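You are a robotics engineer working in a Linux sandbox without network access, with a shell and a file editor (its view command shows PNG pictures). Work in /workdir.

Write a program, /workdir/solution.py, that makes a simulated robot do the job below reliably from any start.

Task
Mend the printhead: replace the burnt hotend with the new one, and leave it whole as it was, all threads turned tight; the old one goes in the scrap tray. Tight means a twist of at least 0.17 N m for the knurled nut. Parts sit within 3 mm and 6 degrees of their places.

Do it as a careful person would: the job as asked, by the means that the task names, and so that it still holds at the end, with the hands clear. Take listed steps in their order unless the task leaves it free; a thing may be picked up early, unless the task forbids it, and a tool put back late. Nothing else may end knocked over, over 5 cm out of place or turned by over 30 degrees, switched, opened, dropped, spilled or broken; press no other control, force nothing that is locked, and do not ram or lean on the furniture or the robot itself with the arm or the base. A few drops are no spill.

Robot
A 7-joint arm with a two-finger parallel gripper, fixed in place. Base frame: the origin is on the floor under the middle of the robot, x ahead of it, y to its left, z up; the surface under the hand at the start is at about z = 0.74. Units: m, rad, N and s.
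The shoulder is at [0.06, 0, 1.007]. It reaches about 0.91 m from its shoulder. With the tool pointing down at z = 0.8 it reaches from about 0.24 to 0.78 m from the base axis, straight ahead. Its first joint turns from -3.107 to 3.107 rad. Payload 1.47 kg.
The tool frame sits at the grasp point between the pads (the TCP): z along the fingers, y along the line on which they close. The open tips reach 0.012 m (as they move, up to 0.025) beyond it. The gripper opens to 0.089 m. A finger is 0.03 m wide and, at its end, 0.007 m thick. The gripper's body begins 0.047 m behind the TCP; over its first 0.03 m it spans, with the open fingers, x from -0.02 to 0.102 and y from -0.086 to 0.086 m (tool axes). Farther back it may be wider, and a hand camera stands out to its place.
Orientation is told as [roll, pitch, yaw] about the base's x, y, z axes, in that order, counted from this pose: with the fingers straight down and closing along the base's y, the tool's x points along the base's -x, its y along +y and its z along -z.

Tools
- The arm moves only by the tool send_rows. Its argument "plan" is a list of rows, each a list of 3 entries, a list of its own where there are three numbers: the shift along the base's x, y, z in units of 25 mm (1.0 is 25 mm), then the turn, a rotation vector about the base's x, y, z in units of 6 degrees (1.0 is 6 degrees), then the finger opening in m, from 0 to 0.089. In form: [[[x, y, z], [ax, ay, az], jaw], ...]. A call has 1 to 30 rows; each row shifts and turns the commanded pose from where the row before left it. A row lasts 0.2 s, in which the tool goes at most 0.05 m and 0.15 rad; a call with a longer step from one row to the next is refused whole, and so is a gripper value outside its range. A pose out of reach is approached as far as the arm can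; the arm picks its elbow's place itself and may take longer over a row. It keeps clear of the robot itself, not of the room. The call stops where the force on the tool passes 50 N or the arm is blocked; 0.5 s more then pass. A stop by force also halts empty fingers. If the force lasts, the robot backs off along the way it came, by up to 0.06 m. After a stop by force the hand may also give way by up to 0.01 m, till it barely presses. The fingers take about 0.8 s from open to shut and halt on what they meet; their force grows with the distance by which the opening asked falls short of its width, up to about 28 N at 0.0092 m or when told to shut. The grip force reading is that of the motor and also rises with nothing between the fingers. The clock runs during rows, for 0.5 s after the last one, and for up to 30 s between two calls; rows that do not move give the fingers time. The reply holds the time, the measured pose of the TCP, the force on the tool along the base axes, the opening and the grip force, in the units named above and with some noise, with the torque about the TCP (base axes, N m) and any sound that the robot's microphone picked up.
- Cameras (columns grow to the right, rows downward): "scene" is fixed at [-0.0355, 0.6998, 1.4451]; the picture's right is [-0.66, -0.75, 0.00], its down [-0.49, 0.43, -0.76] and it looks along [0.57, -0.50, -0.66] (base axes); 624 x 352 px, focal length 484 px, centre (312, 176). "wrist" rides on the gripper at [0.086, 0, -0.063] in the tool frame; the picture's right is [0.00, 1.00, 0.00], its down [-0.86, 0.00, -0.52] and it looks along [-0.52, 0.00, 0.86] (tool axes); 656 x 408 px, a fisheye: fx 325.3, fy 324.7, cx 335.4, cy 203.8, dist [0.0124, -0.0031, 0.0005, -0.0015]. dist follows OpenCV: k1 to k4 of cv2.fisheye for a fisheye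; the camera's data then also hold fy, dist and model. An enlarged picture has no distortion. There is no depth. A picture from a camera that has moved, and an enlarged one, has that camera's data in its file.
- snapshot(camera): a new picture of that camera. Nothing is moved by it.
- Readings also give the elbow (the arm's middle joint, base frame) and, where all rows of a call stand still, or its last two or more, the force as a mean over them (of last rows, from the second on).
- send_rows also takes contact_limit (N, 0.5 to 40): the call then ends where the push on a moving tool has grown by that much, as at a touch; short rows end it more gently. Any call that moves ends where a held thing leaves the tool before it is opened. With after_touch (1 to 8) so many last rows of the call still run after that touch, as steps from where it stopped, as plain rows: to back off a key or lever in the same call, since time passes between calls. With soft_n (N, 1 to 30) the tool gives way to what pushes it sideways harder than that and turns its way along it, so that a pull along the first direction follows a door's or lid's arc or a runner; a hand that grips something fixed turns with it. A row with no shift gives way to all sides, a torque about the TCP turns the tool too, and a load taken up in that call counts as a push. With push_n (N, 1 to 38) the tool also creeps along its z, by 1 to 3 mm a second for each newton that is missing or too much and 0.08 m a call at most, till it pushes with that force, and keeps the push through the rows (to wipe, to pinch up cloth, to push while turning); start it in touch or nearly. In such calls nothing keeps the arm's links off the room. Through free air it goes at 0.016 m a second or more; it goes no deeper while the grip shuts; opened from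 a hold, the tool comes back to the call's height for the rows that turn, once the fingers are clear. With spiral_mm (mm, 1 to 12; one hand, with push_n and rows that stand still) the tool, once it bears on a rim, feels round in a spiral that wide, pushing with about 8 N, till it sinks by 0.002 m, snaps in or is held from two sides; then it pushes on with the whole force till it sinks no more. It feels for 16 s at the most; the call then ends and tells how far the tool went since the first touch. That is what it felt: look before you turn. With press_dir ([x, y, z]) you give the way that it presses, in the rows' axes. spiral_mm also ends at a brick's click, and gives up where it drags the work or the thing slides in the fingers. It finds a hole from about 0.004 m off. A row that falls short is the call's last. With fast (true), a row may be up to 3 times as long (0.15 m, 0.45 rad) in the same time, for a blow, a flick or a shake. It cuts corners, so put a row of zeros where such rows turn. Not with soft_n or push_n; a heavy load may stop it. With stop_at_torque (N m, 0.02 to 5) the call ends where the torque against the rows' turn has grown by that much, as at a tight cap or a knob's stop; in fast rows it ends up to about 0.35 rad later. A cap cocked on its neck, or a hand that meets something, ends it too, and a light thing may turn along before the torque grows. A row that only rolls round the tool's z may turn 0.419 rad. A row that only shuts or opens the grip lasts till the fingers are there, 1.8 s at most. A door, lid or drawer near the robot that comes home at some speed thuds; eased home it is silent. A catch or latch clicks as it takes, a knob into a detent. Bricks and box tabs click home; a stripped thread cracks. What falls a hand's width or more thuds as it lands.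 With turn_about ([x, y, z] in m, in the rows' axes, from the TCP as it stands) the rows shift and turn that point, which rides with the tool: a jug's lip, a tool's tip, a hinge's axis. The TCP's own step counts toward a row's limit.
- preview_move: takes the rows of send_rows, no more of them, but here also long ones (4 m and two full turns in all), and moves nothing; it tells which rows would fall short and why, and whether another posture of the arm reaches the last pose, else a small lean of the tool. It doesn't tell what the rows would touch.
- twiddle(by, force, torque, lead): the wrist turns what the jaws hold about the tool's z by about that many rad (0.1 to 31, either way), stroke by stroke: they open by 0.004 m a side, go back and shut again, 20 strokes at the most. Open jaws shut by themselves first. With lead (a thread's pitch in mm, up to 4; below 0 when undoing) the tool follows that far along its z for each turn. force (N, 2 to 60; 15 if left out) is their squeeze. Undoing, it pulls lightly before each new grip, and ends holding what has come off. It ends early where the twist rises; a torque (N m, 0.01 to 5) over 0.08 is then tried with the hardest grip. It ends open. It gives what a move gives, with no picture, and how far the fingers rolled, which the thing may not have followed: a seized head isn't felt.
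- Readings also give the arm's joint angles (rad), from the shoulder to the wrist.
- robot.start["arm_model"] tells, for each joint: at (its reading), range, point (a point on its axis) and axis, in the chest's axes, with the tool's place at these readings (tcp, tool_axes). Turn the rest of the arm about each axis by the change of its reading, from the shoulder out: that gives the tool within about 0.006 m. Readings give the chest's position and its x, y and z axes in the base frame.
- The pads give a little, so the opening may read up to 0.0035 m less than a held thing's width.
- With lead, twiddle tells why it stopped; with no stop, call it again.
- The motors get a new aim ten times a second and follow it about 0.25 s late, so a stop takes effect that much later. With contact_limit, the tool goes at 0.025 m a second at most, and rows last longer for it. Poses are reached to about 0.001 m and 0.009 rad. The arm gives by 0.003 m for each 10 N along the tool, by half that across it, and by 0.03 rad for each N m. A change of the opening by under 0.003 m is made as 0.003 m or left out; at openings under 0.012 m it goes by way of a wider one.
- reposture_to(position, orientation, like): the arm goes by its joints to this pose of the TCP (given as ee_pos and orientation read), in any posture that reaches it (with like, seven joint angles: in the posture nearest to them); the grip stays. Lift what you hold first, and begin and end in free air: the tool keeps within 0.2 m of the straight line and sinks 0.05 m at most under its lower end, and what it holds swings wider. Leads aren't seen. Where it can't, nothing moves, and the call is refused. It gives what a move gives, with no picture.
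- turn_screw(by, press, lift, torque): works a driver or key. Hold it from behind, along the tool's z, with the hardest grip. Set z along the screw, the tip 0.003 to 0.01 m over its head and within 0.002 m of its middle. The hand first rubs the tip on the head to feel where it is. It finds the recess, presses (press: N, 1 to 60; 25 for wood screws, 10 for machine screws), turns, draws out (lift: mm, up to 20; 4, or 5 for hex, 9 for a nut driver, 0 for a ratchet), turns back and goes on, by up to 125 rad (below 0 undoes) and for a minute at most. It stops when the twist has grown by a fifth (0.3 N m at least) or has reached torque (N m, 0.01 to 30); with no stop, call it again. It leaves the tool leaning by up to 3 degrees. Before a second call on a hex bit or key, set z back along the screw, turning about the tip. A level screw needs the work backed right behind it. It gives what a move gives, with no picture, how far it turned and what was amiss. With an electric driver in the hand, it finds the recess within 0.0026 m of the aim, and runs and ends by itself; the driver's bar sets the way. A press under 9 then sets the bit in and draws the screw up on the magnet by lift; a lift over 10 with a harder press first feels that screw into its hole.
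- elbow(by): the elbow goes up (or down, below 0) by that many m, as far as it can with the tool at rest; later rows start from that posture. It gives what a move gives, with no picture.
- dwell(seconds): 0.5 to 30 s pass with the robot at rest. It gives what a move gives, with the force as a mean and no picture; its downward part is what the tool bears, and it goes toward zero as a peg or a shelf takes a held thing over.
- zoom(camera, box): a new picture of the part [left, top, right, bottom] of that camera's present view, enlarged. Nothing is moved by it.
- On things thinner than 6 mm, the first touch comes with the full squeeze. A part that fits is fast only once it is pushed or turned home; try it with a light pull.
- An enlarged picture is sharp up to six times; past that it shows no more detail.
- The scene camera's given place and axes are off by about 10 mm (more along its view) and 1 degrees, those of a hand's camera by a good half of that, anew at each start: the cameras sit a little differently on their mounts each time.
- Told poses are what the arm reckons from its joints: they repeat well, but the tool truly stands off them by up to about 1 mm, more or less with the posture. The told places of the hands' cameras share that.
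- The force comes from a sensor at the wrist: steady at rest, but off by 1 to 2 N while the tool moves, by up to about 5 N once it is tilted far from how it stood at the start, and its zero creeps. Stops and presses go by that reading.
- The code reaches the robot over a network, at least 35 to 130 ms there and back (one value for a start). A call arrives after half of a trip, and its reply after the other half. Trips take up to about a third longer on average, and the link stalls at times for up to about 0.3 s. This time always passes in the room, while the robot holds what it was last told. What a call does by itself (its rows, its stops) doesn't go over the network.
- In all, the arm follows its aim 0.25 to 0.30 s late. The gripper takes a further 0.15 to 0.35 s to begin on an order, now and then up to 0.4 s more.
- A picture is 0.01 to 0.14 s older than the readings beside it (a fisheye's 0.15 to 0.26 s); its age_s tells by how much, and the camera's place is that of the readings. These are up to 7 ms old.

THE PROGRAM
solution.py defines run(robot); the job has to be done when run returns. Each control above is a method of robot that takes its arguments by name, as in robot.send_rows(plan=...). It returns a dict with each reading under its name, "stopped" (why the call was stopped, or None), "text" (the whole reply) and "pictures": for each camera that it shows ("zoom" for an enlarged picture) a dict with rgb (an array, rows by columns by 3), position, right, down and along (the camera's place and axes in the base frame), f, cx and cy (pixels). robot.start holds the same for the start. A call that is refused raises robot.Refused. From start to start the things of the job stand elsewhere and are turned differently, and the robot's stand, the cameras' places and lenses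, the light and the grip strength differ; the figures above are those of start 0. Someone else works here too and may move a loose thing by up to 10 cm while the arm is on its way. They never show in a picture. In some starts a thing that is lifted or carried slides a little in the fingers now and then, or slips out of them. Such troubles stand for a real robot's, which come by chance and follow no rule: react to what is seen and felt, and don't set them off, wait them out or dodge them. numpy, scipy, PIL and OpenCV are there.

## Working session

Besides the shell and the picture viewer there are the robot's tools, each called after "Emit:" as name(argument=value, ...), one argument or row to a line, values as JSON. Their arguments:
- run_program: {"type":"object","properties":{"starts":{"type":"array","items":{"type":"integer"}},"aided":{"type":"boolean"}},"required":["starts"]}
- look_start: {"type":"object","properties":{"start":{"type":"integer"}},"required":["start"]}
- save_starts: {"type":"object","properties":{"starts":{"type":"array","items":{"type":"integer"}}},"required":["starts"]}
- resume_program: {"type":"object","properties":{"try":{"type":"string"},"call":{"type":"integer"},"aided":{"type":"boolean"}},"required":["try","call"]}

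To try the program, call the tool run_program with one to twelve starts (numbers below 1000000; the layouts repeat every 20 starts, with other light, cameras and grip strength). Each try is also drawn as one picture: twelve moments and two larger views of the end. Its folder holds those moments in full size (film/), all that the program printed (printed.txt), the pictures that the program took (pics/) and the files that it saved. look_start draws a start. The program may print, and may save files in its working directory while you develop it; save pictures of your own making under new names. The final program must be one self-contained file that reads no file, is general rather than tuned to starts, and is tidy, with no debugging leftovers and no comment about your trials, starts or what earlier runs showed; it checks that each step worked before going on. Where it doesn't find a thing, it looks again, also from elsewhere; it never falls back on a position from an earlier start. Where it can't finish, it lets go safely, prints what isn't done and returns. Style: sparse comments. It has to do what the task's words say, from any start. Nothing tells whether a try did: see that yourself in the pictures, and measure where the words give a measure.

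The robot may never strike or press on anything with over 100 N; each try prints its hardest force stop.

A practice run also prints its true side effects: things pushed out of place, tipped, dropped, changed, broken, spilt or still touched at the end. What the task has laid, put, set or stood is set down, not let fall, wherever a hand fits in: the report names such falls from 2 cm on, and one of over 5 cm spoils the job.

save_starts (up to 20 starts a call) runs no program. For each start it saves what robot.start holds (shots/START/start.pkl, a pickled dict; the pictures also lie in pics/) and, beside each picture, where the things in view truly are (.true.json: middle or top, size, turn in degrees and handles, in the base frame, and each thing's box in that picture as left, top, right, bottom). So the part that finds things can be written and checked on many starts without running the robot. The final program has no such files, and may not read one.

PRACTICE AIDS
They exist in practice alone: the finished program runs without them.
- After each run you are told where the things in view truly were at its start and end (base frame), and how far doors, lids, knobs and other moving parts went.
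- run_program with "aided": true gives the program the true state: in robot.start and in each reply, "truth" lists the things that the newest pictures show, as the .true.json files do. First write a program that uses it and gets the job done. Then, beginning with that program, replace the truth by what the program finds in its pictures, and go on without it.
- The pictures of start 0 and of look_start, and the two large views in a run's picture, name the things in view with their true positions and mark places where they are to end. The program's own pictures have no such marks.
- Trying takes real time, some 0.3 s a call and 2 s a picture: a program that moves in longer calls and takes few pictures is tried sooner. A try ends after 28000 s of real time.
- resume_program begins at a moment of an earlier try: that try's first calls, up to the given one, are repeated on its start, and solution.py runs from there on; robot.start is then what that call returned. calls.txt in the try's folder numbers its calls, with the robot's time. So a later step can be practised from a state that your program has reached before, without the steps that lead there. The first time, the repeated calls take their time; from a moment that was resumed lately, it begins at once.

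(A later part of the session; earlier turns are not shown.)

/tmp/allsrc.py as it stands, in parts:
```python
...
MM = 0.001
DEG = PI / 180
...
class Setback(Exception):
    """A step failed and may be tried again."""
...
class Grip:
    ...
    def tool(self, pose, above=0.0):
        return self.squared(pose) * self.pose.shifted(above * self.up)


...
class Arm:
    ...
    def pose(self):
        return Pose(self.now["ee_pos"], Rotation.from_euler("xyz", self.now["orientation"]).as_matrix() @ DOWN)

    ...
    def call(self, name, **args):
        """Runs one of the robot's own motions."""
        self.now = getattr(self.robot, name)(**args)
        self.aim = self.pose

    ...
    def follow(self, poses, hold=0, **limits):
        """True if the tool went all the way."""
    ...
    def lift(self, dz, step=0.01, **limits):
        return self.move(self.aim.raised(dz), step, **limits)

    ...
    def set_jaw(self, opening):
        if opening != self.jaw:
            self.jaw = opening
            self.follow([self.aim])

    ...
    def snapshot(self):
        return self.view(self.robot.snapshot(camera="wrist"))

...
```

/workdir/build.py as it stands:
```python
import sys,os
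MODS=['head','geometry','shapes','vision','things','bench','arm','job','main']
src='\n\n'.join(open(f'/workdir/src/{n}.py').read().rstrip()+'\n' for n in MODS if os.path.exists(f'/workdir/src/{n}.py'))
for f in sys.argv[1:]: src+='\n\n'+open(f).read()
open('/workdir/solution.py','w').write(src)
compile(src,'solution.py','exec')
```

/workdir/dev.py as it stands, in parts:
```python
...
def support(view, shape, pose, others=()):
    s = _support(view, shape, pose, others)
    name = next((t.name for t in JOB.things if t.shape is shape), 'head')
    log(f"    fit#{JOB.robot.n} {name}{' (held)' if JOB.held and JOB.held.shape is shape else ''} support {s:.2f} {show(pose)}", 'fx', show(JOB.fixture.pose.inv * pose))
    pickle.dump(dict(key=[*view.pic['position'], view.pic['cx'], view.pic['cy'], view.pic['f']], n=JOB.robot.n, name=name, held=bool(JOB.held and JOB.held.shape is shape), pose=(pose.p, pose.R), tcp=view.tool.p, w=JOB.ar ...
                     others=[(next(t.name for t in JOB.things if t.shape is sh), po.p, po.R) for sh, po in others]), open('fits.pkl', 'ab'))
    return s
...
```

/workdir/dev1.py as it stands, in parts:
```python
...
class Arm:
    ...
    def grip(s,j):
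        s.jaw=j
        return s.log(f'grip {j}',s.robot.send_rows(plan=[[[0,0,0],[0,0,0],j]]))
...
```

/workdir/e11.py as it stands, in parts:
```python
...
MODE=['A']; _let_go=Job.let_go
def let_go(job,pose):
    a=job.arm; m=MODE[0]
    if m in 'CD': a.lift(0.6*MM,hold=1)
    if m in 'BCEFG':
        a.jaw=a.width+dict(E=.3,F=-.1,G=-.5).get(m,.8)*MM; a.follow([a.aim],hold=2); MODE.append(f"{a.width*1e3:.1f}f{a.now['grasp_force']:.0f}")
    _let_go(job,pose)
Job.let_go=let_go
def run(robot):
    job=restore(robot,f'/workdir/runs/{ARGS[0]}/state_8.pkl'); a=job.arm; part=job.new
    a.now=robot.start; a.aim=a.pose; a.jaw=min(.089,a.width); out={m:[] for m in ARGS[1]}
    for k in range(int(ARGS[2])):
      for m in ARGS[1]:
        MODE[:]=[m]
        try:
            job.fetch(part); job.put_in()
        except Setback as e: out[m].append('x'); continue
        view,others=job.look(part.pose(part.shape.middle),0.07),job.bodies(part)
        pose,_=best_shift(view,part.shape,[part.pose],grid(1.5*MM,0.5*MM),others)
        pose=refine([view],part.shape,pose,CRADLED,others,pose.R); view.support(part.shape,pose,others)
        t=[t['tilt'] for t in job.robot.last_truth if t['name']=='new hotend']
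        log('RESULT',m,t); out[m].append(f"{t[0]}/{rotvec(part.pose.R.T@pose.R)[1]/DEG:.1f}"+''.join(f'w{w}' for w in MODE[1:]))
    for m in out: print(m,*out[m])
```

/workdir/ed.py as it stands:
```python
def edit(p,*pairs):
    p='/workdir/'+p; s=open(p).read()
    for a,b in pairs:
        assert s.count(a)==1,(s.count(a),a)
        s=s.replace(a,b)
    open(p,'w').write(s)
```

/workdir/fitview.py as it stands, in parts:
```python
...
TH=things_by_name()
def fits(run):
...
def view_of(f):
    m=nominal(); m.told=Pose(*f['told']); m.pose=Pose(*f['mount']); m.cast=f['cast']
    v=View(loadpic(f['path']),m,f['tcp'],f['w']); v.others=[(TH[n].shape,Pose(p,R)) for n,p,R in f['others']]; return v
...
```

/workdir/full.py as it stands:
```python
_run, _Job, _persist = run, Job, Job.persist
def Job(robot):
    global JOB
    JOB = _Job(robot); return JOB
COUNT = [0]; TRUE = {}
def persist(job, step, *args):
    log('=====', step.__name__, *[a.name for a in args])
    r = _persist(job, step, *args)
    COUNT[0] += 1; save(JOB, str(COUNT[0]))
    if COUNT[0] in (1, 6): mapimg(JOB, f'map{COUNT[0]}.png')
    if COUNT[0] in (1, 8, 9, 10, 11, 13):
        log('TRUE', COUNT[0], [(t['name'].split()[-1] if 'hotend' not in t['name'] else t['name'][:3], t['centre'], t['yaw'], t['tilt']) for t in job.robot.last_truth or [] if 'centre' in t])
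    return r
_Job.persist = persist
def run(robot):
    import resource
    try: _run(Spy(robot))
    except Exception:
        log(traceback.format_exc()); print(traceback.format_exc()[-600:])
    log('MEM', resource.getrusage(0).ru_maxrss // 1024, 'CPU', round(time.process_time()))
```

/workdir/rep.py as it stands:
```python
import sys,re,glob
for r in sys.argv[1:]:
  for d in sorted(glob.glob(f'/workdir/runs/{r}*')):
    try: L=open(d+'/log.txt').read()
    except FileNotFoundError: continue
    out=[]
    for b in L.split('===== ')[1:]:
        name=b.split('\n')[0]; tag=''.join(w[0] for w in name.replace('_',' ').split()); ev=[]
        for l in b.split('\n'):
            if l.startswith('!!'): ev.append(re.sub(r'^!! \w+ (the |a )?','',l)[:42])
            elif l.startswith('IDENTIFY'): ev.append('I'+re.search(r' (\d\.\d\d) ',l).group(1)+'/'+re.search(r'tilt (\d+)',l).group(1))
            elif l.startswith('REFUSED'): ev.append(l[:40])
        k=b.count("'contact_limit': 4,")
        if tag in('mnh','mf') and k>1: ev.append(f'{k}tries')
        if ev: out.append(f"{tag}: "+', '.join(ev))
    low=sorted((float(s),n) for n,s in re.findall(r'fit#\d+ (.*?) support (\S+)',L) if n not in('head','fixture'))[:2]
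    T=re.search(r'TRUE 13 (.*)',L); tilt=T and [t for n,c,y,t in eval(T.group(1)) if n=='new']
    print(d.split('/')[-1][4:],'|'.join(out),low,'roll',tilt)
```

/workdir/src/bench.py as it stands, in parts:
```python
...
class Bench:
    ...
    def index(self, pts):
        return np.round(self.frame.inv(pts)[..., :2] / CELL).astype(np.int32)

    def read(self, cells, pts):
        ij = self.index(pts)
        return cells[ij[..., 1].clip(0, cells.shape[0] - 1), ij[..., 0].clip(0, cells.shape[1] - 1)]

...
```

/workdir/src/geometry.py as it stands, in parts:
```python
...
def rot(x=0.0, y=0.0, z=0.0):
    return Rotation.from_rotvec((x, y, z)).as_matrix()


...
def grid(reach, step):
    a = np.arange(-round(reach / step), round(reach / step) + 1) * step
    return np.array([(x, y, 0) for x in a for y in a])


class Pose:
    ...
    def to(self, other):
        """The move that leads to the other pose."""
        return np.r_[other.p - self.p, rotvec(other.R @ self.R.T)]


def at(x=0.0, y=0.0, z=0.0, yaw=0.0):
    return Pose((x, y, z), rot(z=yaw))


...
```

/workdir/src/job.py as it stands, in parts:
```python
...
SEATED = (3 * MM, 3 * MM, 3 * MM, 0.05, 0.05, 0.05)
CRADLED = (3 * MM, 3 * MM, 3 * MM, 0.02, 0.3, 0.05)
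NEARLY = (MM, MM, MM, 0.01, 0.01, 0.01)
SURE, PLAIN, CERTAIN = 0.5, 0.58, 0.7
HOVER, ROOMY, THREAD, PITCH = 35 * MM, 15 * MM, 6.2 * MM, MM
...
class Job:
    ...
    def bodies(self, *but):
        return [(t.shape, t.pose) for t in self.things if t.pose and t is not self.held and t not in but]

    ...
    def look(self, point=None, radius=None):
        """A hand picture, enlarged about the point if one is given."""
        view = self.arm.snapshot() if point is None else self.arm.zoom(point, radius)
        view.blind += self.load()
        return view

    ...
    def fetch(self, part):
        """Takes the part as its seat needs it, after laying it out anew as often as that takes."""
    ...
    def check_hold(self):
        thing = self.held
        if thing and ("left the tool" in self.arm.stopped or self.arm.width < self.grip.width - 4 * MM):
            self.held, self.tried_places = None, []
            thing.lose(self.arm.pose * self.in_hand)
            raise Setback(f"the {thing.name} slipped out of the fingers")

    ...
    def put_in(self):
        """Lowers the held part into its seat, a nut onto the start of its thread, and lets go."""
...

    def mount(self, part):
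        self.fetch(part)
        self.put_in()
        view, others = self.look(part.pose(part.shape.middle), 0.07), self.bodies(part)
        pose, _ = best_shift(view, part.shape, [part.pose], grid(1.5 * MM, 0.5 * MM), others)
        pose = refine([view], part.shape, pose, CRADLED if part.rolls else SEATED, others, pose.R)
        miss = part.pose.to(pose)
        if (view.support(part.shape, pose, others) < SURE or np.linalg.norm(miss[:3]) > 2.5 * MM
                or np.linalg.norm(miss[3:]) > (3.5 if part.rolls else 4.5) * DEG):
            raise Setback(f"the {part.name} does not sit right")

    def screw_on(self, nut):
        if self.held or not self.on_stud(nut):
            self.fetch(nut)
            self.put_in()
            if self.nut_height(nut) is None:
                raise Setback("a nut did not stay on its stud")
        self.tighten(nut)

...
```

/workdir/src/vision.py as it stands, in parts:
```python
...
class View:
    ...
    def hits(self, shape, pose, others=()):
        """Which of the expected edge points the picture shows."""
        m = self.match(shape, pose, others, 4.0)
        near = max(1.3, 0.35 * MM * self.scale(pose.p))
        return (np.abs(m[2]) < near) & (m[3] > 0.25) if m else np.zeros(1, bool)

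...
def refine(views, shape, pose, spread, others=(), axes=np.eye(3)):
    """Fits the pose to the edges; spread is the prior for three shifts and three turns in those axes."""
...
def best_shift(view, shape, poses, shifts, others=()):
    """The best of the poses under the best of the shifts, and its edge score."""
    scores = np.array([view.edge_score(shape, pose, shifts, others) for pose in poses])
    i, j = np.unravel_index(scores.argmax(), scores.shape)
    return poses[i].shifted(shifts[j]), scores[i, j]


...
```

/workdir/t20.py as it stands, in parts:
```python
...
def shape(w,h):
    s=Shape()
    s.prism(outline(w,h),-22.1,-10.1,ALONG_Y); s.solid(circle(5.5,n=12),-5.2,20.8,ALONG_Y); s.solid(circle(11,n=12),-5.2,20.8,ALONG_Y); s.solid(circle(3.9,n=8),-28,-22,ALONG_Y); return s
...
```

Emit:
resume_program(
  try="040_start60",
  call=545,
  aided=true,
)

```text
start 60: the program ran to its end; ended at 1484 s after 682 calls; force stops 0; side effects: none; picture: runs/042_start60/film.png
truly, at the start (base frame, m): new hotend middle [0.482, 0.379, 0.751], turned 98.0 degrees; purple clamp middle [0.465, 0.27, 0.774], turned -90.0 degrees; black fan middle [0.465, 0.27, 0.793], turned -90.0 degrees; grey fan cover middle [0.465, 0.27, 0.798], turned -90.0 degrees; knurled nut middle [0.465, 0.303, 0.813], turned -90.0 degrees; knurled nut middle [0.465, 0.237, 0.813], turned -90.0 degrees; burnt hotend middle [0.458, 0.27, 0.769], turned -90.0 degrees; scrap tray top [0.453, 0.48, 0.744], turned -84.0 degrees; scrap tray middle [0.453, 0.48, 0.753], turned -84.0 degrees
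truly, at the end (base frame, m): new hotend middle [0.458, 0.27, 0.769], turned -90.0 degrees; purple clamp middle [0.463, 0.026, 0.756], turned -90.0 degrees; black fan middle [0.428, 0.114, 0.747], turned -90.0 degrees; grey fan cover middle [0.365, 0.37, 0.748], turned -90.0 degrees; knurled nut middle [0.405, 0.17, 0.747], turned -134.0 degrees; knurled nut middle [0.518, 0.169, 0.747], turned -128.0 degrees; burnt hotend middle [0.453, 0.48, 0.755], turned -9.0 degrees; scrap tray top [0.453, 0.48, 0.744], turned -84.0 degrees; scrap tray middle [0.453, 0.48, 0.753], turned -84.0 degrees; leaflet middle [0.691, 0.235, 0.873], turned -88.0 degrees
E 1/-0.7w18.0f0 6/-5.2w18.0f0 1/-1.8w18.0f0 1/-0.9w18.0f0 7/6.4w18.3f0 4/4.1w18.3f0 2/-2.3w18.0f0 2/-2.2w18.0f0 7/6.0w18.3f1 7/6.4w18.3f0
F 1/-1.0w18.0f1 7/6.3w18.3f0 3/-2.9w18.0f0 4/3.7w18.0f0 7/-6.1w18.3f1 7/5.4w18.3f0 2/-2.0w18.0f0 3/-3.0w18.3f0 3/-4.6w18.3f0 3/3.8w18.0f0
G 6/4.6w18.0f2 2/-3.1w18.3f0 1/-1.2w18.0f1 7/6.4w18.9f2 3/3.4w18.0f2 1/-1.2w18.3f1 1/-1.5w18.0f1 4/-4.7w18.0f2 7/-6.4w18.3f0 0/-0.8w18.0f2
```

```bash
cd /workdir && python3 - <<'E'
from ed import edit
s=open('e11.py').read()
a=s.index('def let_go'); b=s.index('Job.let_go=')
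s=s[:a]+'''def let_go(job,pose):
    a=job.arm; m=MODE[0]
    def note():
        a.snapshot(); MODE.append(str([t['tilt'] for t in job.robot.last_truth if t['name']=='new hotend'][0]))
    note()
    if m in 'HI':
        a.jaw=a.width+dict(H=.6,I=1.2)[m]*MM; a.follow([a.aim],hold=2); note()
        a.lift(16*MM,2*MM); note()
    a.set_jaw(job.grip.opening); note()
    if m=='A': a.call('dwell',seconds=2); note()
    _let_go(job,pose)
'''+s[b:]
s=s.replace("""''.join(f'w{w}' for w in MODE[1:])""","""'('+','.join(MODE[1:])+')'""")
open('e11.py','w').write(s)
E
echo "040_start60 AHI 9" > seed.txt; python3 build.py dev.py e11.py
```

```text
(no output)
```

Emit:
resume_program(
  try="040_start60",
  call=545,
  aided=true,
)

```text
start 60: the program ran to its end; ended at 1505 s after 766 calls; force stops 0; side effects: none; picture: runs/043_start60/film.png
truly, at the start (base frame, m): new hotend middle [0.482, 0.379, 0.751], turned 98.0 degrees; purple clamp middle [0.465, 0.27, 0.774], turned -90.0 degrees; black fan middle [0.465, 0.27, 0.793], turned -90.0 degrees; grey fan cover middle [0.465, 0.27, 0.798], turned -90.0 degrees; knurled nut middle [0.465, 0.303, 0.813], turned -90.0 degrees; knurled nut middle [0.465, 0.237, 0.813], turned -90.0 degrees; burnt hotend middle [0.458, 0.27, 0.769], turned -90.0 degrees; scrap tray top [0.453, 0.48, 0.744], turned -84.0 degrees; scrap tray middle [0.453, 0.48, 0.753], turned -84.0 degrees
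truly, at the end (base frame, m): new hotend middle [0.457, 0.269, 0.769], turned -90.0 degrees; purple clamp middle [0.463, 0.026, 0.756], turned -90.0 degrees; black fan middle [0.428, 0.114, 0.747], turned -90.0 degrees; grey fan cover middle [0.365, 0.37, 0.748], turned -90.0 degrees; knurled nut middle [0.405, 0.17, 0.747], turned -134.0 degrees; knurled nut middle [0.518, 0.169, 0.747], turned -128.0 degrees; burnt hotend middle [0.453, 0.48, 0.755], turned -9.0 degrees; scrap tray top [0.453, 0.48, 0.744], turned -84.0 degrees; scrap tray middle [0.453, 0.48, 0.753], turned -84.0 degrees; leaflet middle [0.691, 0.235, 0.873], turned -88.0 degrees
A 7/-6.2(2,7,7) 2/-2.3(1,2,2) 7/6.2(3,7,7) 2/2.3(1,2,2) 0/-0.2(0,0,0) 2/1.2(0,2,2) 4/3.7(1,4,4) 7/6.0(2,7,7) 7/-6.0(2,7,7)
H 5/4.2(2,3,5,5) 2/-2.2(2,2,2,2) 7/6.4(3,5,7,7) 4/3.5(1,1,4,4) 2/1.1(0,0,2,2) 3/3.5(1,3,3,3) 7/6.2(1,2,7,7) 4/3.5(0,0,4,4) 2/1.3(2,2,2,2)
I 4/3.9(0,4,4,4) 4/3.2(1,1,4,4) 5/3.9(0,4,5,5) 3/3.3(0,3,3,3) 3/3.4(1,3,3,3) 0/0.4(0,0,0,0) 4/3.4(0,3,4,4) 7/6.6(2,6,7,7) 2/3.3(1,2,2,2)
```

```bash
cd /workdir && python3 build.py; cat > t29.py <<'E'
from fitview import *
import re
run='043_start60'; F=[f for f in fits(run) if f['name']=='new hotend' and f['held']]
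txt=open(f'runs/{run}/printed.txt').read().split('\n'); R={l[0]:re.findall(r'\((\d+),',l) for l in txt if l[:2] in('A ','H ','I ')}
tr=[int(R[m][k]) for k in range(9) for m in 'AHI']; sh=TH['new hotend'].shape; print(len(F),len(tr))
for f,t in sorted(zip(F,tr),key=lambda x:x[1]):
    v=view_of(f); p=Pose(*f['pose']); ih=v.tool.inv*p; pitch=lambda p:np.arcsin(p.R[2,1])/DEG; o=[]
    for a in (-4,-2,0,2,4):
        q=at(*p.p,p.yaw)*Pose(R=rot(x=a*DEG))
        q,_=best_shift(v,sh,[q],grid(2*MM,.4*MM)[:,(0,2,1)]@v.tool.R.T,v.others)
        q=refine([v],sh,q,(4*MM,.6*MM,3*MM,.005,.0005,.01),v.others,v.tool.R); o.append(v.hits(sh,q,v.others).mean())
    print('true',t,f"fit pitch {pitch(p):5.1f} s{f['s']:.2f}",(ih.p*1e3).round(1),np.round(o,2))
E
python3 t29.py | cut -c1-100 | awk 'NR==1||NR%2==0||NR>22'
```

```text
27 27
true 0 fit pitch   0.0 s0.85 [24.2 -0.2 20.1] [0.73 0.8  0.85 0.77 0.68]
true 0 fit pitch   0.4 s0.87 [23.6 -0.1 20.6] [0.68 0.8  0.87 0.82 0.7 ]
true 0 fit pitch  -0.2 s0.82 [24.9 -0.3 20.8] [0.73 0.8  0.81 0.75 0.7 ]
true 0 fit pitch  -0.1 s0.85 [24.3 -0.2 20.6] [0.72 0.82 0.84 0.75 0.68]
true 0 fit pitch   0.6 s0.85 [23.4 -0.3 20.8] [0.7  0.77 0.88 0.82 0.71]
true 1 fit pitch   0.2 s0.86 [24.1  0.1 20.5] [0.73 0.81 0.88 0.81 0.68]
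true 1 fit pitch  -0.8 s0.85 [24.6 -0.3 20.5] [0.75 0.83 0.83 0.77 0.63]
true 1 fit pitch  -0.6 s0.83 [23.7 -0.2 21.3] [0.75 0.84 0.83 0.75 0.66]
true 1 fit pitch  -0.6 s0.85 [24.   0.  20.6] [0.75 0.85 0.84 0.81 0.66]
true 2 fit pitch   0.1 s0.86 [23.8  0.1 21. ] [0.75 0.83 0.86 0.77 0.71]
true 2 fit pitch  -0.3 s0.87 [24.1 -0.2 21. ] [0.71 0.81 0.84 0.7  0.69]
true 2 fit pitch  -0.0 s0.82 [23.9 -0.2 21. ] [0.73 0.82 0.82 0.75 0.7 ]
true 2 fit pitch   0.4 s0.84 [24.6 -0.2 20.5] [0.72 0.81 0.85 0.8  0.7 ]
true 2 fit pitch   0.0 s0.85 [23.2 -0.1 21. ] [0.71 0.84 0.85 0.8  0.73]
true 2 fit pitch   0.7 s0.86 [24.  -0.2 20.9] [0.7  0.77 0.85 0.79 0.72]
true 3 fit pitch  -0.7 s0.83 [23.9 -0.3 21.6] [0.77 0.82 0.83 0.74 0.69]
true 3 fit pitch  -0.0 s0.84 [24.9 -0.3 21.3] [0.72 0.82 0.83 0.76 0.66]
```

```bash
cd /workdir && python3 - <<'E'
s=open('e11.py').read()
s=s.replace("""    if m=='A': a.call('dwell',seconds=2); note()
""","").replace("""    a.set_jaw(job.grip.opening); note()
""","")
s=s.replace("def run(robot):","""_td=Job.touch_down
def touch_down(job,goal,beyond,force=2.5):
    a=job.arm; m=MODE[0]
    if m not in 'JKL': return _td(job,goal,beyond,force)
    if m=='L':
        a.lift(goal.p[2]+1.5*MM-a.pose.p[2],MM,contact_limit=4); a.lift(-3*MM,.25*MM,contact_limit=1.5)
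    else: a.lift(goal.p[2]+dict(J=0,K=.7)[m]*MM-a.pose.p[2],MM,contact_limit=4)
    job.check_hold(); gap=a.pose.p[2]-goal.p[2]; MODE.append(f'{gap*1e3:.1f}'); return gap
Job.touch_down=touch_down
def run(robot):""")
open('e11.py','w').write(s)
E
echo "040_start60 JKL 10" > seed.txt; python3 build.py dev.py e11.py
```

```text
(no output)
```

Emit:
resume_program(
  try="040_start60",
  call=545,
  aided=true,
)

```text
start 60: the program ran to its end; ended at 1459 s after 711 calls; force stops 0; side effects: none; picture: runs/044_start60/film.png
truly, at the start (base frame, m): new hotend middle [0.482, 0.379, 0.751], turned 98.0 degrees; purple clamp middle [0.465, 0.27, 0.774], turned -90.0 degrees; black fan middle [0.465, 0.27, 0.793], turned -90.0 degrees; grey fan cover middle [0.465, 0.27, 0.798], turned -90.0 degrees; knurled nut middle [0.465, 0.303, 0.813], turned -90.0 degrees; knurled nut middle [0.465, 0.237, 0.813], turned -90.0 degrees; burnt hotend middle [0.458, 0.27, 0.769], turned -90.0 degrees; scrap tray top [0.453, 0.48, 0.744], turned -84.0 degrees; scrap tray middle [0.453, 0.48, 0.753], turned -84.0 degrees
truly, at the end (base frame, m): new hotend middle [0.458, 0.27, 0.769], turned -90.0 degrees; purple clamp middle [0.463, 0.026, 0.756], turned -90.0 degrees; black fan middle [0.428, 0.114, 0.747], turned -90.0 degrees; grey fan cover middle [0.365, 0.37, 0.748], turned -90.0 degrees; knurled nut middle [0.405, 0.17, 0.747], turned -134.0 degrees; knurled nut middle [0.518, 0.169, 0.747], turned -128.0 degrees; burnt hotend middle [0.453, 0.48, 0.755], turned -9.0 degrees; scrap tray top [0.453, 0.48, 0.744], turned -84.0 degrees; scrap tray middle [0.453, 0.48, 0.753], turned -84.0 degrees; leaflet middle [0.691, 0.235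, 0.873], turned -88.0 degrees
J 4/-4.9(-0.0,2) 4/3.6(0.1,0) 6/-5.3(0.4,1) 2/2.4(0.0,1) 4/-4.1(-0.0,1) 3/-3.7(0.6,1) 4/4.0(0.0,0) 7/-6.2(0.1,3) 5/-4.9(-0.0,1) 1/-1.3(-0.0,0)
K 2/-2.4(0.2,2) 6/-5.0(-0.1,1) 0/-0.8(0.4,0) 1/0.6(0.7,1) 4/3.9(0.0,1) 7/-6.1(0.5,2) 2/1.3(-0.0,2) 5/4.2(0.1,1) 2/-2.1(1.4,1) 2/-2.2(-0.1,1)
L 1/-1.4(0.1,1) 3/-4.0(0.1,1) 5/3.7(-0.2,1) 4/4.2(0.1,1) 6/4.2(0.4,1) 5/4.2(-0.1,2) 7/6.3(0.1,2) 2/-2.3(0.2,2) 1/-1.6(0.2,1) 3/-3.0(0.2,2)
```

```bash
cd /workdir && python3 - <<'E'
from ed import edit
s=open('src/job.py').read()
a=s.index('    def mount(self, part):'); b=s.index('    def screw_on(')
s=s[:a]+'''    def mount(self, part):
        for _ in range(6):
            self.fetch(part)
            self.put_in()
            if self.sits_right(part):
                return
        raise Setback(f"the {part.name} does not sit right")

    def sits_right(self, part):
        """The hotend's roll is measured too, as it can roll in its cradle when it is let go."""
        view, others = self.look(part.pose(part.shape.middle), 0.07), self.bodies(part)
        pose, _ = best_shift(view, part.shape, [part.pose], grid(1.5 * MM, 0.5 * MM), others)
        pose = refine([view], part.shape, pose, CRADLED if part.rolls else SEATED, others, pose.R)
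        miss = part.pose.to(pose)
        return (view.support(part.shape, pose, others) > SURE and np.linalg.norm(miss[:3]) < 2.5 * MM
                and np.linalg.norm(miss[3:]) < (3.6 if part.rolls else 4.5) * DEG)

'''+s[b:]
open('src/job.py','w').write(s)
edit('rep.py',("if tag in('mnh','mf') and k>1: ev.append(f'{k}tries')","if tag[0]=='m' and k>1: ev.append(f'{k}tries')"))
E
python3 build.py; cat > t30.py <<'E'
# supports of sight fits after the z-free refinement
from fitview import *
rows=[]
for d in sorted(glob.glob('runs/040_*')+glob.glob('runs/038_*')):
    for f in fits(d[5:]):
        if not f['held'] and f['name'] not in('head','fixture','scrap tray') and f['s']<.75:
            v=view_of(f); sh=TH[f['name']].shape
            rows.append((round(f['s'],2),round(v.support(sh,refine([v],sh,Pose(*f['pose']),NEARLY,v.others),v.others),2),f['name'][:5]))
print(*[f'{n}{a}>{b}' for a,b,n in sorted(rows)][:26])
E
python3 t30.py; python3 build.py dev.py full.py
```

```text
new h0.28>0.29 new h0.39>0.4 clamp0.42>0.52 nut0.43>0.45 new h0.44>0.45 new h0.45>0.45 clamp0.51>0.97 clamp0.59>0.95 clamp0.62>0.95 clamp0.62>0.98 clamp0.64>0.89 clamp0.64>0.92 clamp0.65>0.97 clamp0.65>0.97 fan0.66>0.81 fan0.66>0.89 clamp0.66>0.97 new h0.67>0.78 clamp0.67>0.93 clamp0.68>0.97 fan0.69>0.91 clamp0.69>0.93 clamp0.7>0.92 fan0.7>0.95 clamp0.7>0.97 clamp0.7>0.98
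```

```bash
cd /workdir && sed -i 's/SURE, PLAIN, CERTAIN = 0.5, 0.58, 0.7/SURE, PLAIN, CERTAIN = 0.5, 0.6, 0.7/' src/job.py && python3 build.py dev.py full.py
```

```text
(no output)
```

Emit:
run_program(
  starts=[51,53,54,59,63,65,66,69,71,77],
  aided=true,
)

```text
start 51: the program ran to its end; ended at 1032 s after 748 calls; force stops 0; side effects: none; picture: runs/045_start51/film.png
truly, at the start (base frame, m): new hotend middle [0.195, 0.355, 0.751], turned 51.0 degrees; purple clamp middle [0.208, 0.52, 0.774], turned -45.0 degrees; black fan middle [0.208, 0.52, 0.793], turned -45.0 degrees; grey fan cover middle [0.208, 0.52, 0.798], turned -45.0 degrees; knurled nut middle [0.185, 0.543, 0.813], turned -45.0 degrees; knurled nut middle [0.232, 0.496, 0.813], turned -45.0 degrees; burnt hotend middle [0.203, 0.514, 0.769], turned -45.0 degrees; scrap tray top [0.135, 0.762, 0.744], turned -26.0 degrees
truly, at the end (base frame, m): new hotend middle [0.204, 0.514, 0.769], turned -44.0 degrees; purple clamp middle [0.209, 0.52, 0.774], turned -45.0 degrees; black fan middle [0.209, 0.521, 0.793], turned -45.0 degrees; grey fan cover middle [0.208, 0.52, 0.798], turned -45.0 degrees; knurled nut middle [0.185, 0.543, 0.813], turned -35.0 degrees; knurled nut middle [0.232, 0.496, 0.813], turned -129.0 degrees; burnt hotend middle [0.13, 0.765, 0.755], turned -25.0 degrees; scrap tray top [0.135, 0.762, 0.744], turned -26.0 degrees; leaflet middle [0.381, 0.574, 0.873], turned -39.0 degrees; scrap tray middle [0.135, 0.762, 0.753], turned -26.0 degrees
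The hotend is replaced and both nuts are tight.

start 53: the program ran to its end; ended at 1045 s after 702 calls; force stops 0; side effects: none; picture: runs/045_start53/film.png
truly, at the start (base frame, m): new hotend middle [0.573, 0.2, 0.751], turned 42.0 degrees; purple clamp middle [0.565, 0.07, 0.774], turned -90.0 degrees; black fan middle [0.565, 0.07, 0.793], turned -90.0 degrees; grey fan cover middle [0.565, 0.07, 0.798], turned -90.0 degrees; knurled nut middle [0.565, 0.103, 0.813], turned -90.0 degrees; knurled nut middle [0.565, 0.037, 0.813], turned -90.0 degrees; burnt hotend middle [0.558, 0.07, 0.769], turned -90.0 degrees; scrap tray top [0.58, 0.319, 0.744], turned -74.0 degrees
truly, at the end (base frame, m): new hotend middle [0.558, 0.069, 0.769], turned -90.0 degrees; purple clamp middle [0.565, 0.07, 0.774], turned -91.0 degrees; black fan middle [0.565, 0.071, 0.793], turned -90.0 degrees; grey fan cover middle [0.565, 0.07, 0.798], turned -90.0 degrees; knurled nut middle [0.565, 0.103, 0.813], turned -127.0 degrees; knurled nut middle [0.565, 0.037, 0.813], turned -123.0 degrees; burnt hotend middle [0.583, 0.319, 0.755], turned 0.0 degrees; scrap tray top [0.58, 0.319, 0.744], turned -74.0 degrees; leaflet middle [0.789, 0.119, 0.873], turned -93.0 degrees; scrap tray middle [0.58, 0.319, 0.753], turned -74.0 degrees
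The hotend is replaced and both nuts are tight.

start 54: the program ran to its end; ended at 1212 s after 857 calls; force stops 0; side effects: none; picture: runs/045_start54/film.png
truly, at the start (base frame, m): new hotend middle [0.374, 0.16, 0.751], turned -177.0 degrees; purple clamp middle [0.465, 0.27, 0.774], turned -90.0 degrees; black fan middle [0.465, 0.27, 0.793], turned -90.0 degrees; grey fan cover middle [0.465, 0.27, 0.798], turned -90.0 degrees; knurled nut middle [0.465, 0.303, 0.813], turned -90.0 degrees; knurled nut middle [0.465, 0.237, 0.813], turned -90.0 degrees; burnt hotend middle [0.458, 0.27, 0.769], turned -90.0 degrees; scrap tray top [0.409, 0.51, 0.744], turned -98.0 degrees; scrap tray middle [0.409, 0.51, 0.753], turned -98.0 degrees; leaflet middle [0.672, 0.211, 0.873], turned -89.0 degrees
truly, at the end (base frame, m): new hotend middle [0.457, 0.269, 0.769], turned -90.0 degrees; purple clamp middle [0.465, 0.27, 0.774], turned -90.0 degrees; black fan middle [0.465, 0.27, 0.793], turned -90.0 degrees; grey fan cover middle [0.465, 0.27, 0.798], turned -90.0 degrees; knurled nut middle [0.465, 0.303, 0.813], turned -152.0 degrees; knurled nut middle [0.465, 0.237, 0.813], turned -150.0 degrees; burnt hotend middle [0.405, 0.512, 0.755], turned -23.0 degrees; scrap tray top [0.409, 0.51, 0.744], turned -98.0 degrees; leaflet middle [0.672, 0.211, 0.873], turned -89.0 degrees; scrap tray middle [0.409, 0.51, 0.753], turned -98.0 degrees
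The hotend is replaced and both nuts are tight.

start 59: the program ran to its end; ended at 1147 s after 754 calls; force stops 0; side effects: none; picture: runs/045_start59/film.png
truly, at the start (base frame, m): new hotend middle [0.723, -0.216, 0.751], turned 95.0 degrees; purple clamp middle [0.665, 0.02, 0.774], turned -90.0 degrees; black fan middle [0.665, 0.02, 0.793], turned -90.0 degrees; grey fan cover middle [0.665, 0.02, 0.798], turned -90.0 degrees; knurled nut middle [0.665, 0.053, 0.813], turned -90.0 degrees; knurled nut middle [0.665, -0.013, 0.813], turned -90.0 degrees; burnt hotend middle [0.657, 0.02, 0.769], turned -90.0 degrees; scrap tray top [0.702, 0.257, 0.744], turned -74.0 degrees
truly, at the end (base frame, m): new hotend middle [0.658, 0.019, 0.769], turned 90.0 degrees; purple clamp middle [0.664, 0.021, 0.774], turned -90.0 degrees; black fan middle [0.664, 0.02, 0.793], turned -90.0 degrees; grey fan cover middle [0.665, 0.019, 0.798], turned -89.0 degrees; knurled nut middle [0.665, 0.053, 0.813], turned -128.0 degrees; knurled nut middle [0.665, -0.013, 0.813], turned -122.0 degrees; burnt hotend middle [0.703, 0.254, 0.755], turned -74.0 degrees; scrap tray top [0.702, 0.257, 0.744], turned -74.0 degrees; leaflet middle [0.882, 0.017, 0.873], turned -89.0 degrees; scrap tray middle [0.702, 0.257, 0.753], turned -74.0 degrees
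The hotend is replaced and both nuts are tight.

start 63: the program ran to its end; ended at 1256 s after 816 calls; force stops 0; side effects: none; picture: runs/045_start63/film.png
truly, at the start (base frame, m): new hotend middle [0.13, 0.449, 0.751], turned -119.0 degrees; purple clamp middle [0.173, 0.555, 0.774], turned -45.0 degrees; black fan middle [0.173, 0.555, 0.793], turned -45.0 degrees; grey fan cover middle [0.173, 0.555, 0.798], turned -45.0 degrees; knurled nut middle [0.15, 0.578, 0.813], turned -45.0 degrees; knurled nut middle [0.197, 0.532, 0.813], turned -45.0 degrees; burnt hotend middle [0.168, 0.55, 0.769], turned -45.0 degrees; scrap tray top [-0.002, 0.741, 0.744], turned -31.0 degrees; leaflet middle [0.368, 0.624, 0.873], turned -51.0 degrees
truly, at the end (base frame, m): new hotend middle [0.168, 0.55, 0.769], turned -45.0 degrees; purple clamp middle [0.173, 0.556, 0.774], turned -46.0 degrees; black fan middle [0.173, 0.556, 0.793], turned -45.0 degrees; grey fan cover middle [0.174, 0.555, 0.798], turned -45.0 degrees; knurled nut middle [0.15, 0.578, 0.813], turned -114.0 degrees; knurled nut middle [0.197, 0.532, 0.813], turned -96.0 degrees; burnt hotend middle [0.0, 0.744, 0.755], turned 43.0 degrees; scrap tray top [-0.002, 0.741, 0.744], turned -31.0 degrees; leaflet middle [0.368, 0.624, 0.873], turned -51.0 degrees; scrap tray middle [-0.002, 0.741, 0.753], turned -31.0 degrees
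The hotend is replaced and both nuts are tight.

start 65: the program ran to its end; ended at 1040 s after 727 calls; force stops 0; side effects: none; picture: runs/045_start65/film.png
truly, at the start (base frame, m): new hotend middle [0.044, 0.571, 0.751], turned -159.0 degrees; purple clamp middle [0.244, 0.484, 0.774], turned -45.0 degrees; black fan middle [0.244, 0.484, 0.793], turned -45.0 degrees; grey fan cover middle [0.244, 0.484, 0.798], turned -45.0 degrees; knurled nut middle [0.221, 0.508, 0.813], turned -45.0 degrees; knurled nut middle [0.267, 0.461, 0.813], turned -45.0 degrees; burnt hotend middle [0.239, 0.479, 0.769], turned -45.0 degrees; scrap tray top [0.099, 0.691, 0.744], turned -41.0 degrees; leaflet middle [0.402, 0.639, 0.873], turned -46.0 degrees
truly, at the end (base frame, m): new hotend middle [0.239, 0.478, 0.769], turned -44.0 degrees; purple clamp middle [0.244, 0.485, 0.774], turned -45.0 degrees; black fan middle [0.244, 0.486, 0.793], turned -45.0 degrees; grey fan cover middle [0.243, 0.485, 0.798], turned -44.0 degrees; knurled nut middle [0.221, 0.508, 0.813], turned -93.0 degrees; knurled nut middle [0.267, 0.461, 0.813], turned -87.0 degrees; burnt hotend middle [0.095, 0.689, 0.755], turned 34.0 degrees; scrap tray top [0.099, 0.691, 0.744], turned -41.0 degrees; leaflet middle [0.402, 0.639, 0.873], turned -46.0 degrees; scrap tray middle [0.099, 0.691, 0.753], turned -41.0 degrees
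The hotend is replaced and both nuts are tight.

start 66: the program ran to its end; ended at 1048 s after 713 calls; force stops 0; side effects: none; picture: runs/045_start66/film.png
truly, at the start (base frame, m): new hotend middle [0.258, -0.226, 0.751], turned 62.0 degrees; purple clamp middle [0.414, -0.244, 0.774], turned -135.0 degrees; black fan middle [0.414, -0.244, 0.793], turned -135.0 degrees; grey fan cover middle [0.414, -0.244, 0.798], turned -135.0 degrees; knurled nut middle [0.437, -0.221, 0.813], turned -135.0 degrees; knurled nut middle [0.39, -0.267, 0.813], turned -135.0 degrees; burnt hotend middle [0.408, -0.239, 0.769], turned -135.0 degrees; scrap tray top [0.548, -0.045, 0.744], turned -135.0 degrees; scrap tray middle [0.548, -0.045, 0.753], turned -135.0 degrees
truly, at the end (base frame, m): new hotend middle [0.409, -0.238, 0.769], turned -135.0 degrees; purple clamp middle [0.413, -0.244, 0.774], turned -135.0 degrees; black fan middle [0.413, -0.243, 0.793], turned -135.0 degrees; grey fan cover middle [0.414, -0.244, 0.798], turned -135.0 degrees; knurled nut middle [0.437, -0.221, 0.813], turned 173.0 degrees; knurled nut middle [0.39, -0.267, 0.813], turned -172.0 degrees; burnt hotend middle [0.55, -0.047, 0.755], turned -60.0 degrees; scrap tray top [0.548, -0.045, 0.744], turned -135.0 degrees; leaflet middle [0.489, -0.45, 0.873], turned -142.0 degrees; scrap tray middle [0.548, -0.045, 0.753], turned -135.0 degrees
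The hotend is replaced and both nuts are tight.

start 69: the program ran to its end; ended at 997 s after 694 calls; force stops 0; side effects: none; picture: runs/045_start69/film.png
truly, at the start (base frame, m): new hotend middle [0.396, -0.003, 0.751], turned -103.0 degrees; purple clamp middle [0.465, 0.12, 0.774], turned -90.0 degrees; black fan middle [0.465, 0.12, 0.793], turned -90.0 degrees; grey fan cover middle [0.465, 0.12, 0.798], turned -90.0 degrees; knurled nut middle [0.465, 0.153, 0.813], turned -90.0 degrees; knurled nut middle [0.465, 0.087, 0.813], turned -90.0 degrees; burnt hotend middle [0.457, 0.12, 0.769], turned -90.0 degrees; scrap tray top [0.449, 0.291, 0.744], turned -109.0 degrees; scrap tray middle [0.449, 0.291, 0.753], turned -109.0 degrees; orange filament spool middle [0.395, 0.65, 0.816], turned -85.0 degrees; leaflet middle [0.687, 0.13, 0.873], turned -93.0 degrees
truly, at the end (base frame, m): new hotend middle [0.457, 0.12, 0.769], turned -90.0 degrees; purple clamp middle [0.465, 0.121, 0.774], turned -90.0 degrees; black fan middle [0.466, 0.12, 0.793], turned -90.0 degrees; grey fan cover middle [0.466, 0.12, 0.798], turned -90.0 degrees; knurled nut middle [0.465, 0.153, 0.813], turned -139.0 degrees; knurled nut middle [0.465, 0.087, 0.813], turned -130.0 degrees; burnt hotend middle [0.446, 0.295, 0.755], turned -35.0 degrees; scrap tray top [0.449, 0.291, 0.744], turned -109.0 degrees; scrap tray middle [0.449, 0.291, 0.753], turned -109.0 degrees; leaflet middle [0.687, 0.13, 0.873], turned -93.0 degrees
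The hotend is replaced and both nuts are tight.

start 71: the program ran to its end; ended at 1097 s after 760 calls; force stops 0; side effects: none; picture: runs/045_start71/film.png
truly, at the start (base frame, m): new hotend middle [0.195, 0.355, 0.751], turned 51.0 degrees; purple clamp middle [0.208, 0.52, 0.774], turned -45.0 degrees; black fan middle [0.208, 0.52, 0.793], turned -45.0 degrees; grey fan cover middle [0.208, 0.52, 0.798], turned -45.0 degrees; knurled nut middle [0.185, 0.543, 0.813], turned -45.0 degrees; knurled nut middle [0.232, 0.496, 0.813], turned -45.0 degrees; burnt hotend middle [0.203, 0.514, 0.769], turned -45.0 degrees; scrap tray top [0.135, 0.762, 0.744], turned -26.0 degrees; leaflet middle [0.381, 0.574, 0.873], turned -39.0 degrees; scrap tray middle [0.135, 0.762, 0.753], turned -26.0 degrees
truly, at the end (base frame, m): new hotend middle [0.203, 0.514, 0.769], turned -45.0 degrees; purple clamp middle [0.209, 0.52, 0.774], turned -45.0 degrees; black fan middle [0.209, 0.521, 0.793], turned -45.0 degrees; grey fan cover middle [0.208, 0.52, 0.798], turned -45.0 degrees; knurled nut middle [0.185, 0.543, 0.813], turned -29.0 degrees; knurled nut middle [0.232, 0.496, 0.813], turned -134.0 degrees; burnt hotend middle [0.139, 0.764, 0.755], turned -26.0 degrees; scrap tray top [0.135, 0.762, 0.744], turned -26.0 degrees; leaflet middle [0.381, 0.574, 0.873], turned -39.0 degrees; scrap tray middle [0.135, 0.762, 0.753], turned -26.0 degrees
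The hotend is replaced and both nuts are tight.

start 77: the program ran to its end; ended at 1053 s after 709 calls; force stops 0; side effects: none; picture: runs/045_start77/film.png
truly, at the start (base frame, m): new hotend middle [0.397, 0.087, 0.751], turned -123.0 degrees; purple clamp middle [0.515, 0.12, 0.774], turned -90.0 degrees; black fan middle [0.515, 0.12, 0.793], turned -90.0 degrees; grey fan cover middle [0.515, 0.12, 0.798], turned -90.0 degrees; knurled nut middle [0.515, 0.153, 0.813], turned -90.0 degrees; knurled nut middle [0.515, 0.087, 0.813], turned -90.0 degrees; burnt hotend middle [0.507, 0.12, 0.769], turned -90.0 degrees; scrap tray top [0.581, 0.379, 0.744], turned -103.0 degrees; leaflet middle [0.701, 0.0, 0.873], turned -78.0 degrees
truly, at the end (base frame, m): new hotend middle [0.508, 0.12, 0.769], turned -90.0 degrees; purple clamp middle [0.516, 0.119, 0.774], turned -90.0 degrees; black fan middle [0.515, 0.12, 0.793], turned -90.0 degrees; grey fan cover middle [0.515, 0.12, 0.798], turned -90.0 degrees; knurled nut middle [0.515, 0.153, 0.813], turned -139.0 degrees; knurled nut middle [0.515, 0.087, 0.813], turned 19.0 degrees; burnt hotend middle [0.586, 0.378, 0.755], turned -28.0 degrees; scrap tray top [0.581, 0.379, 0.744], turned -103.0 degrees; leaflet middle [0.701, 0.0, 0.873], turned -78.0 degrees; scrap tray middle [0.581, 0.379, 0.753], turned -103.0 degrees
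The hotend is replaced and both nuts are tight.
```

```bash
cd /workdir && python3 rep.py 045 | cut -c1-300
```

```text
start51 mc: 3tries|mfc: 2tries [(0.78, 'clamp'), (0.78, 'new hotend (held)')] roll [5]
start53 mnh: I0.86/0|mfc: 2tries [(0.38, 'new hotend'), (0.7, 'left nut')] roll [4]
start54 mnh: new hotend does not sit right, 7tries|mc: 3tries [(0.81, 'new hotend (held)'), (0.82, 'new hotend')] roll [3]
start59 mnh: I0.85/0, I0.00/0, I0.88/0|mc: 3tries [(0.49, 'new hotend'), (0.58, 'new hotend')] roll [95]
start63 toc: clamp slipped out of the fingers, I0.94/0|mc: I0.94/0, 3tries|mf: I0.96/0|mfc: fan cover slipped out of the fingers, I0.97/10, 3tries [(0.26, 'clamp'), (0.48, 'fan')] roll [1]
start65 mnh: 2tries|mc: 3tries|mfc: I0.96/0 [(0.25, 'fan cover'), (0.83, 'right nut')] roll [3]
start66 mc: 3tries|mfc: 2tries [(0.62, 'new hotend (held)'), (0.8, 'clamp')] roll [3]
start69 dbh: REFUSED reposture_to it found no way the|mc: 3tries|mfc: 2tries [(0.8, 'right nut'), (0.81, 'new hotend (held)')] roll [4]
start71 mc: 3tries|mfc: 2tries [(0.78, 'fan (held)'), (0.82, 'new hotend (held)')] roll [1]
start77 mnh: 3tries|mc: 3tries|mfc: 2tries [(0.83, 'new hotend (held)'), (0.85, 'left nut (held)')] roll [4]
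```

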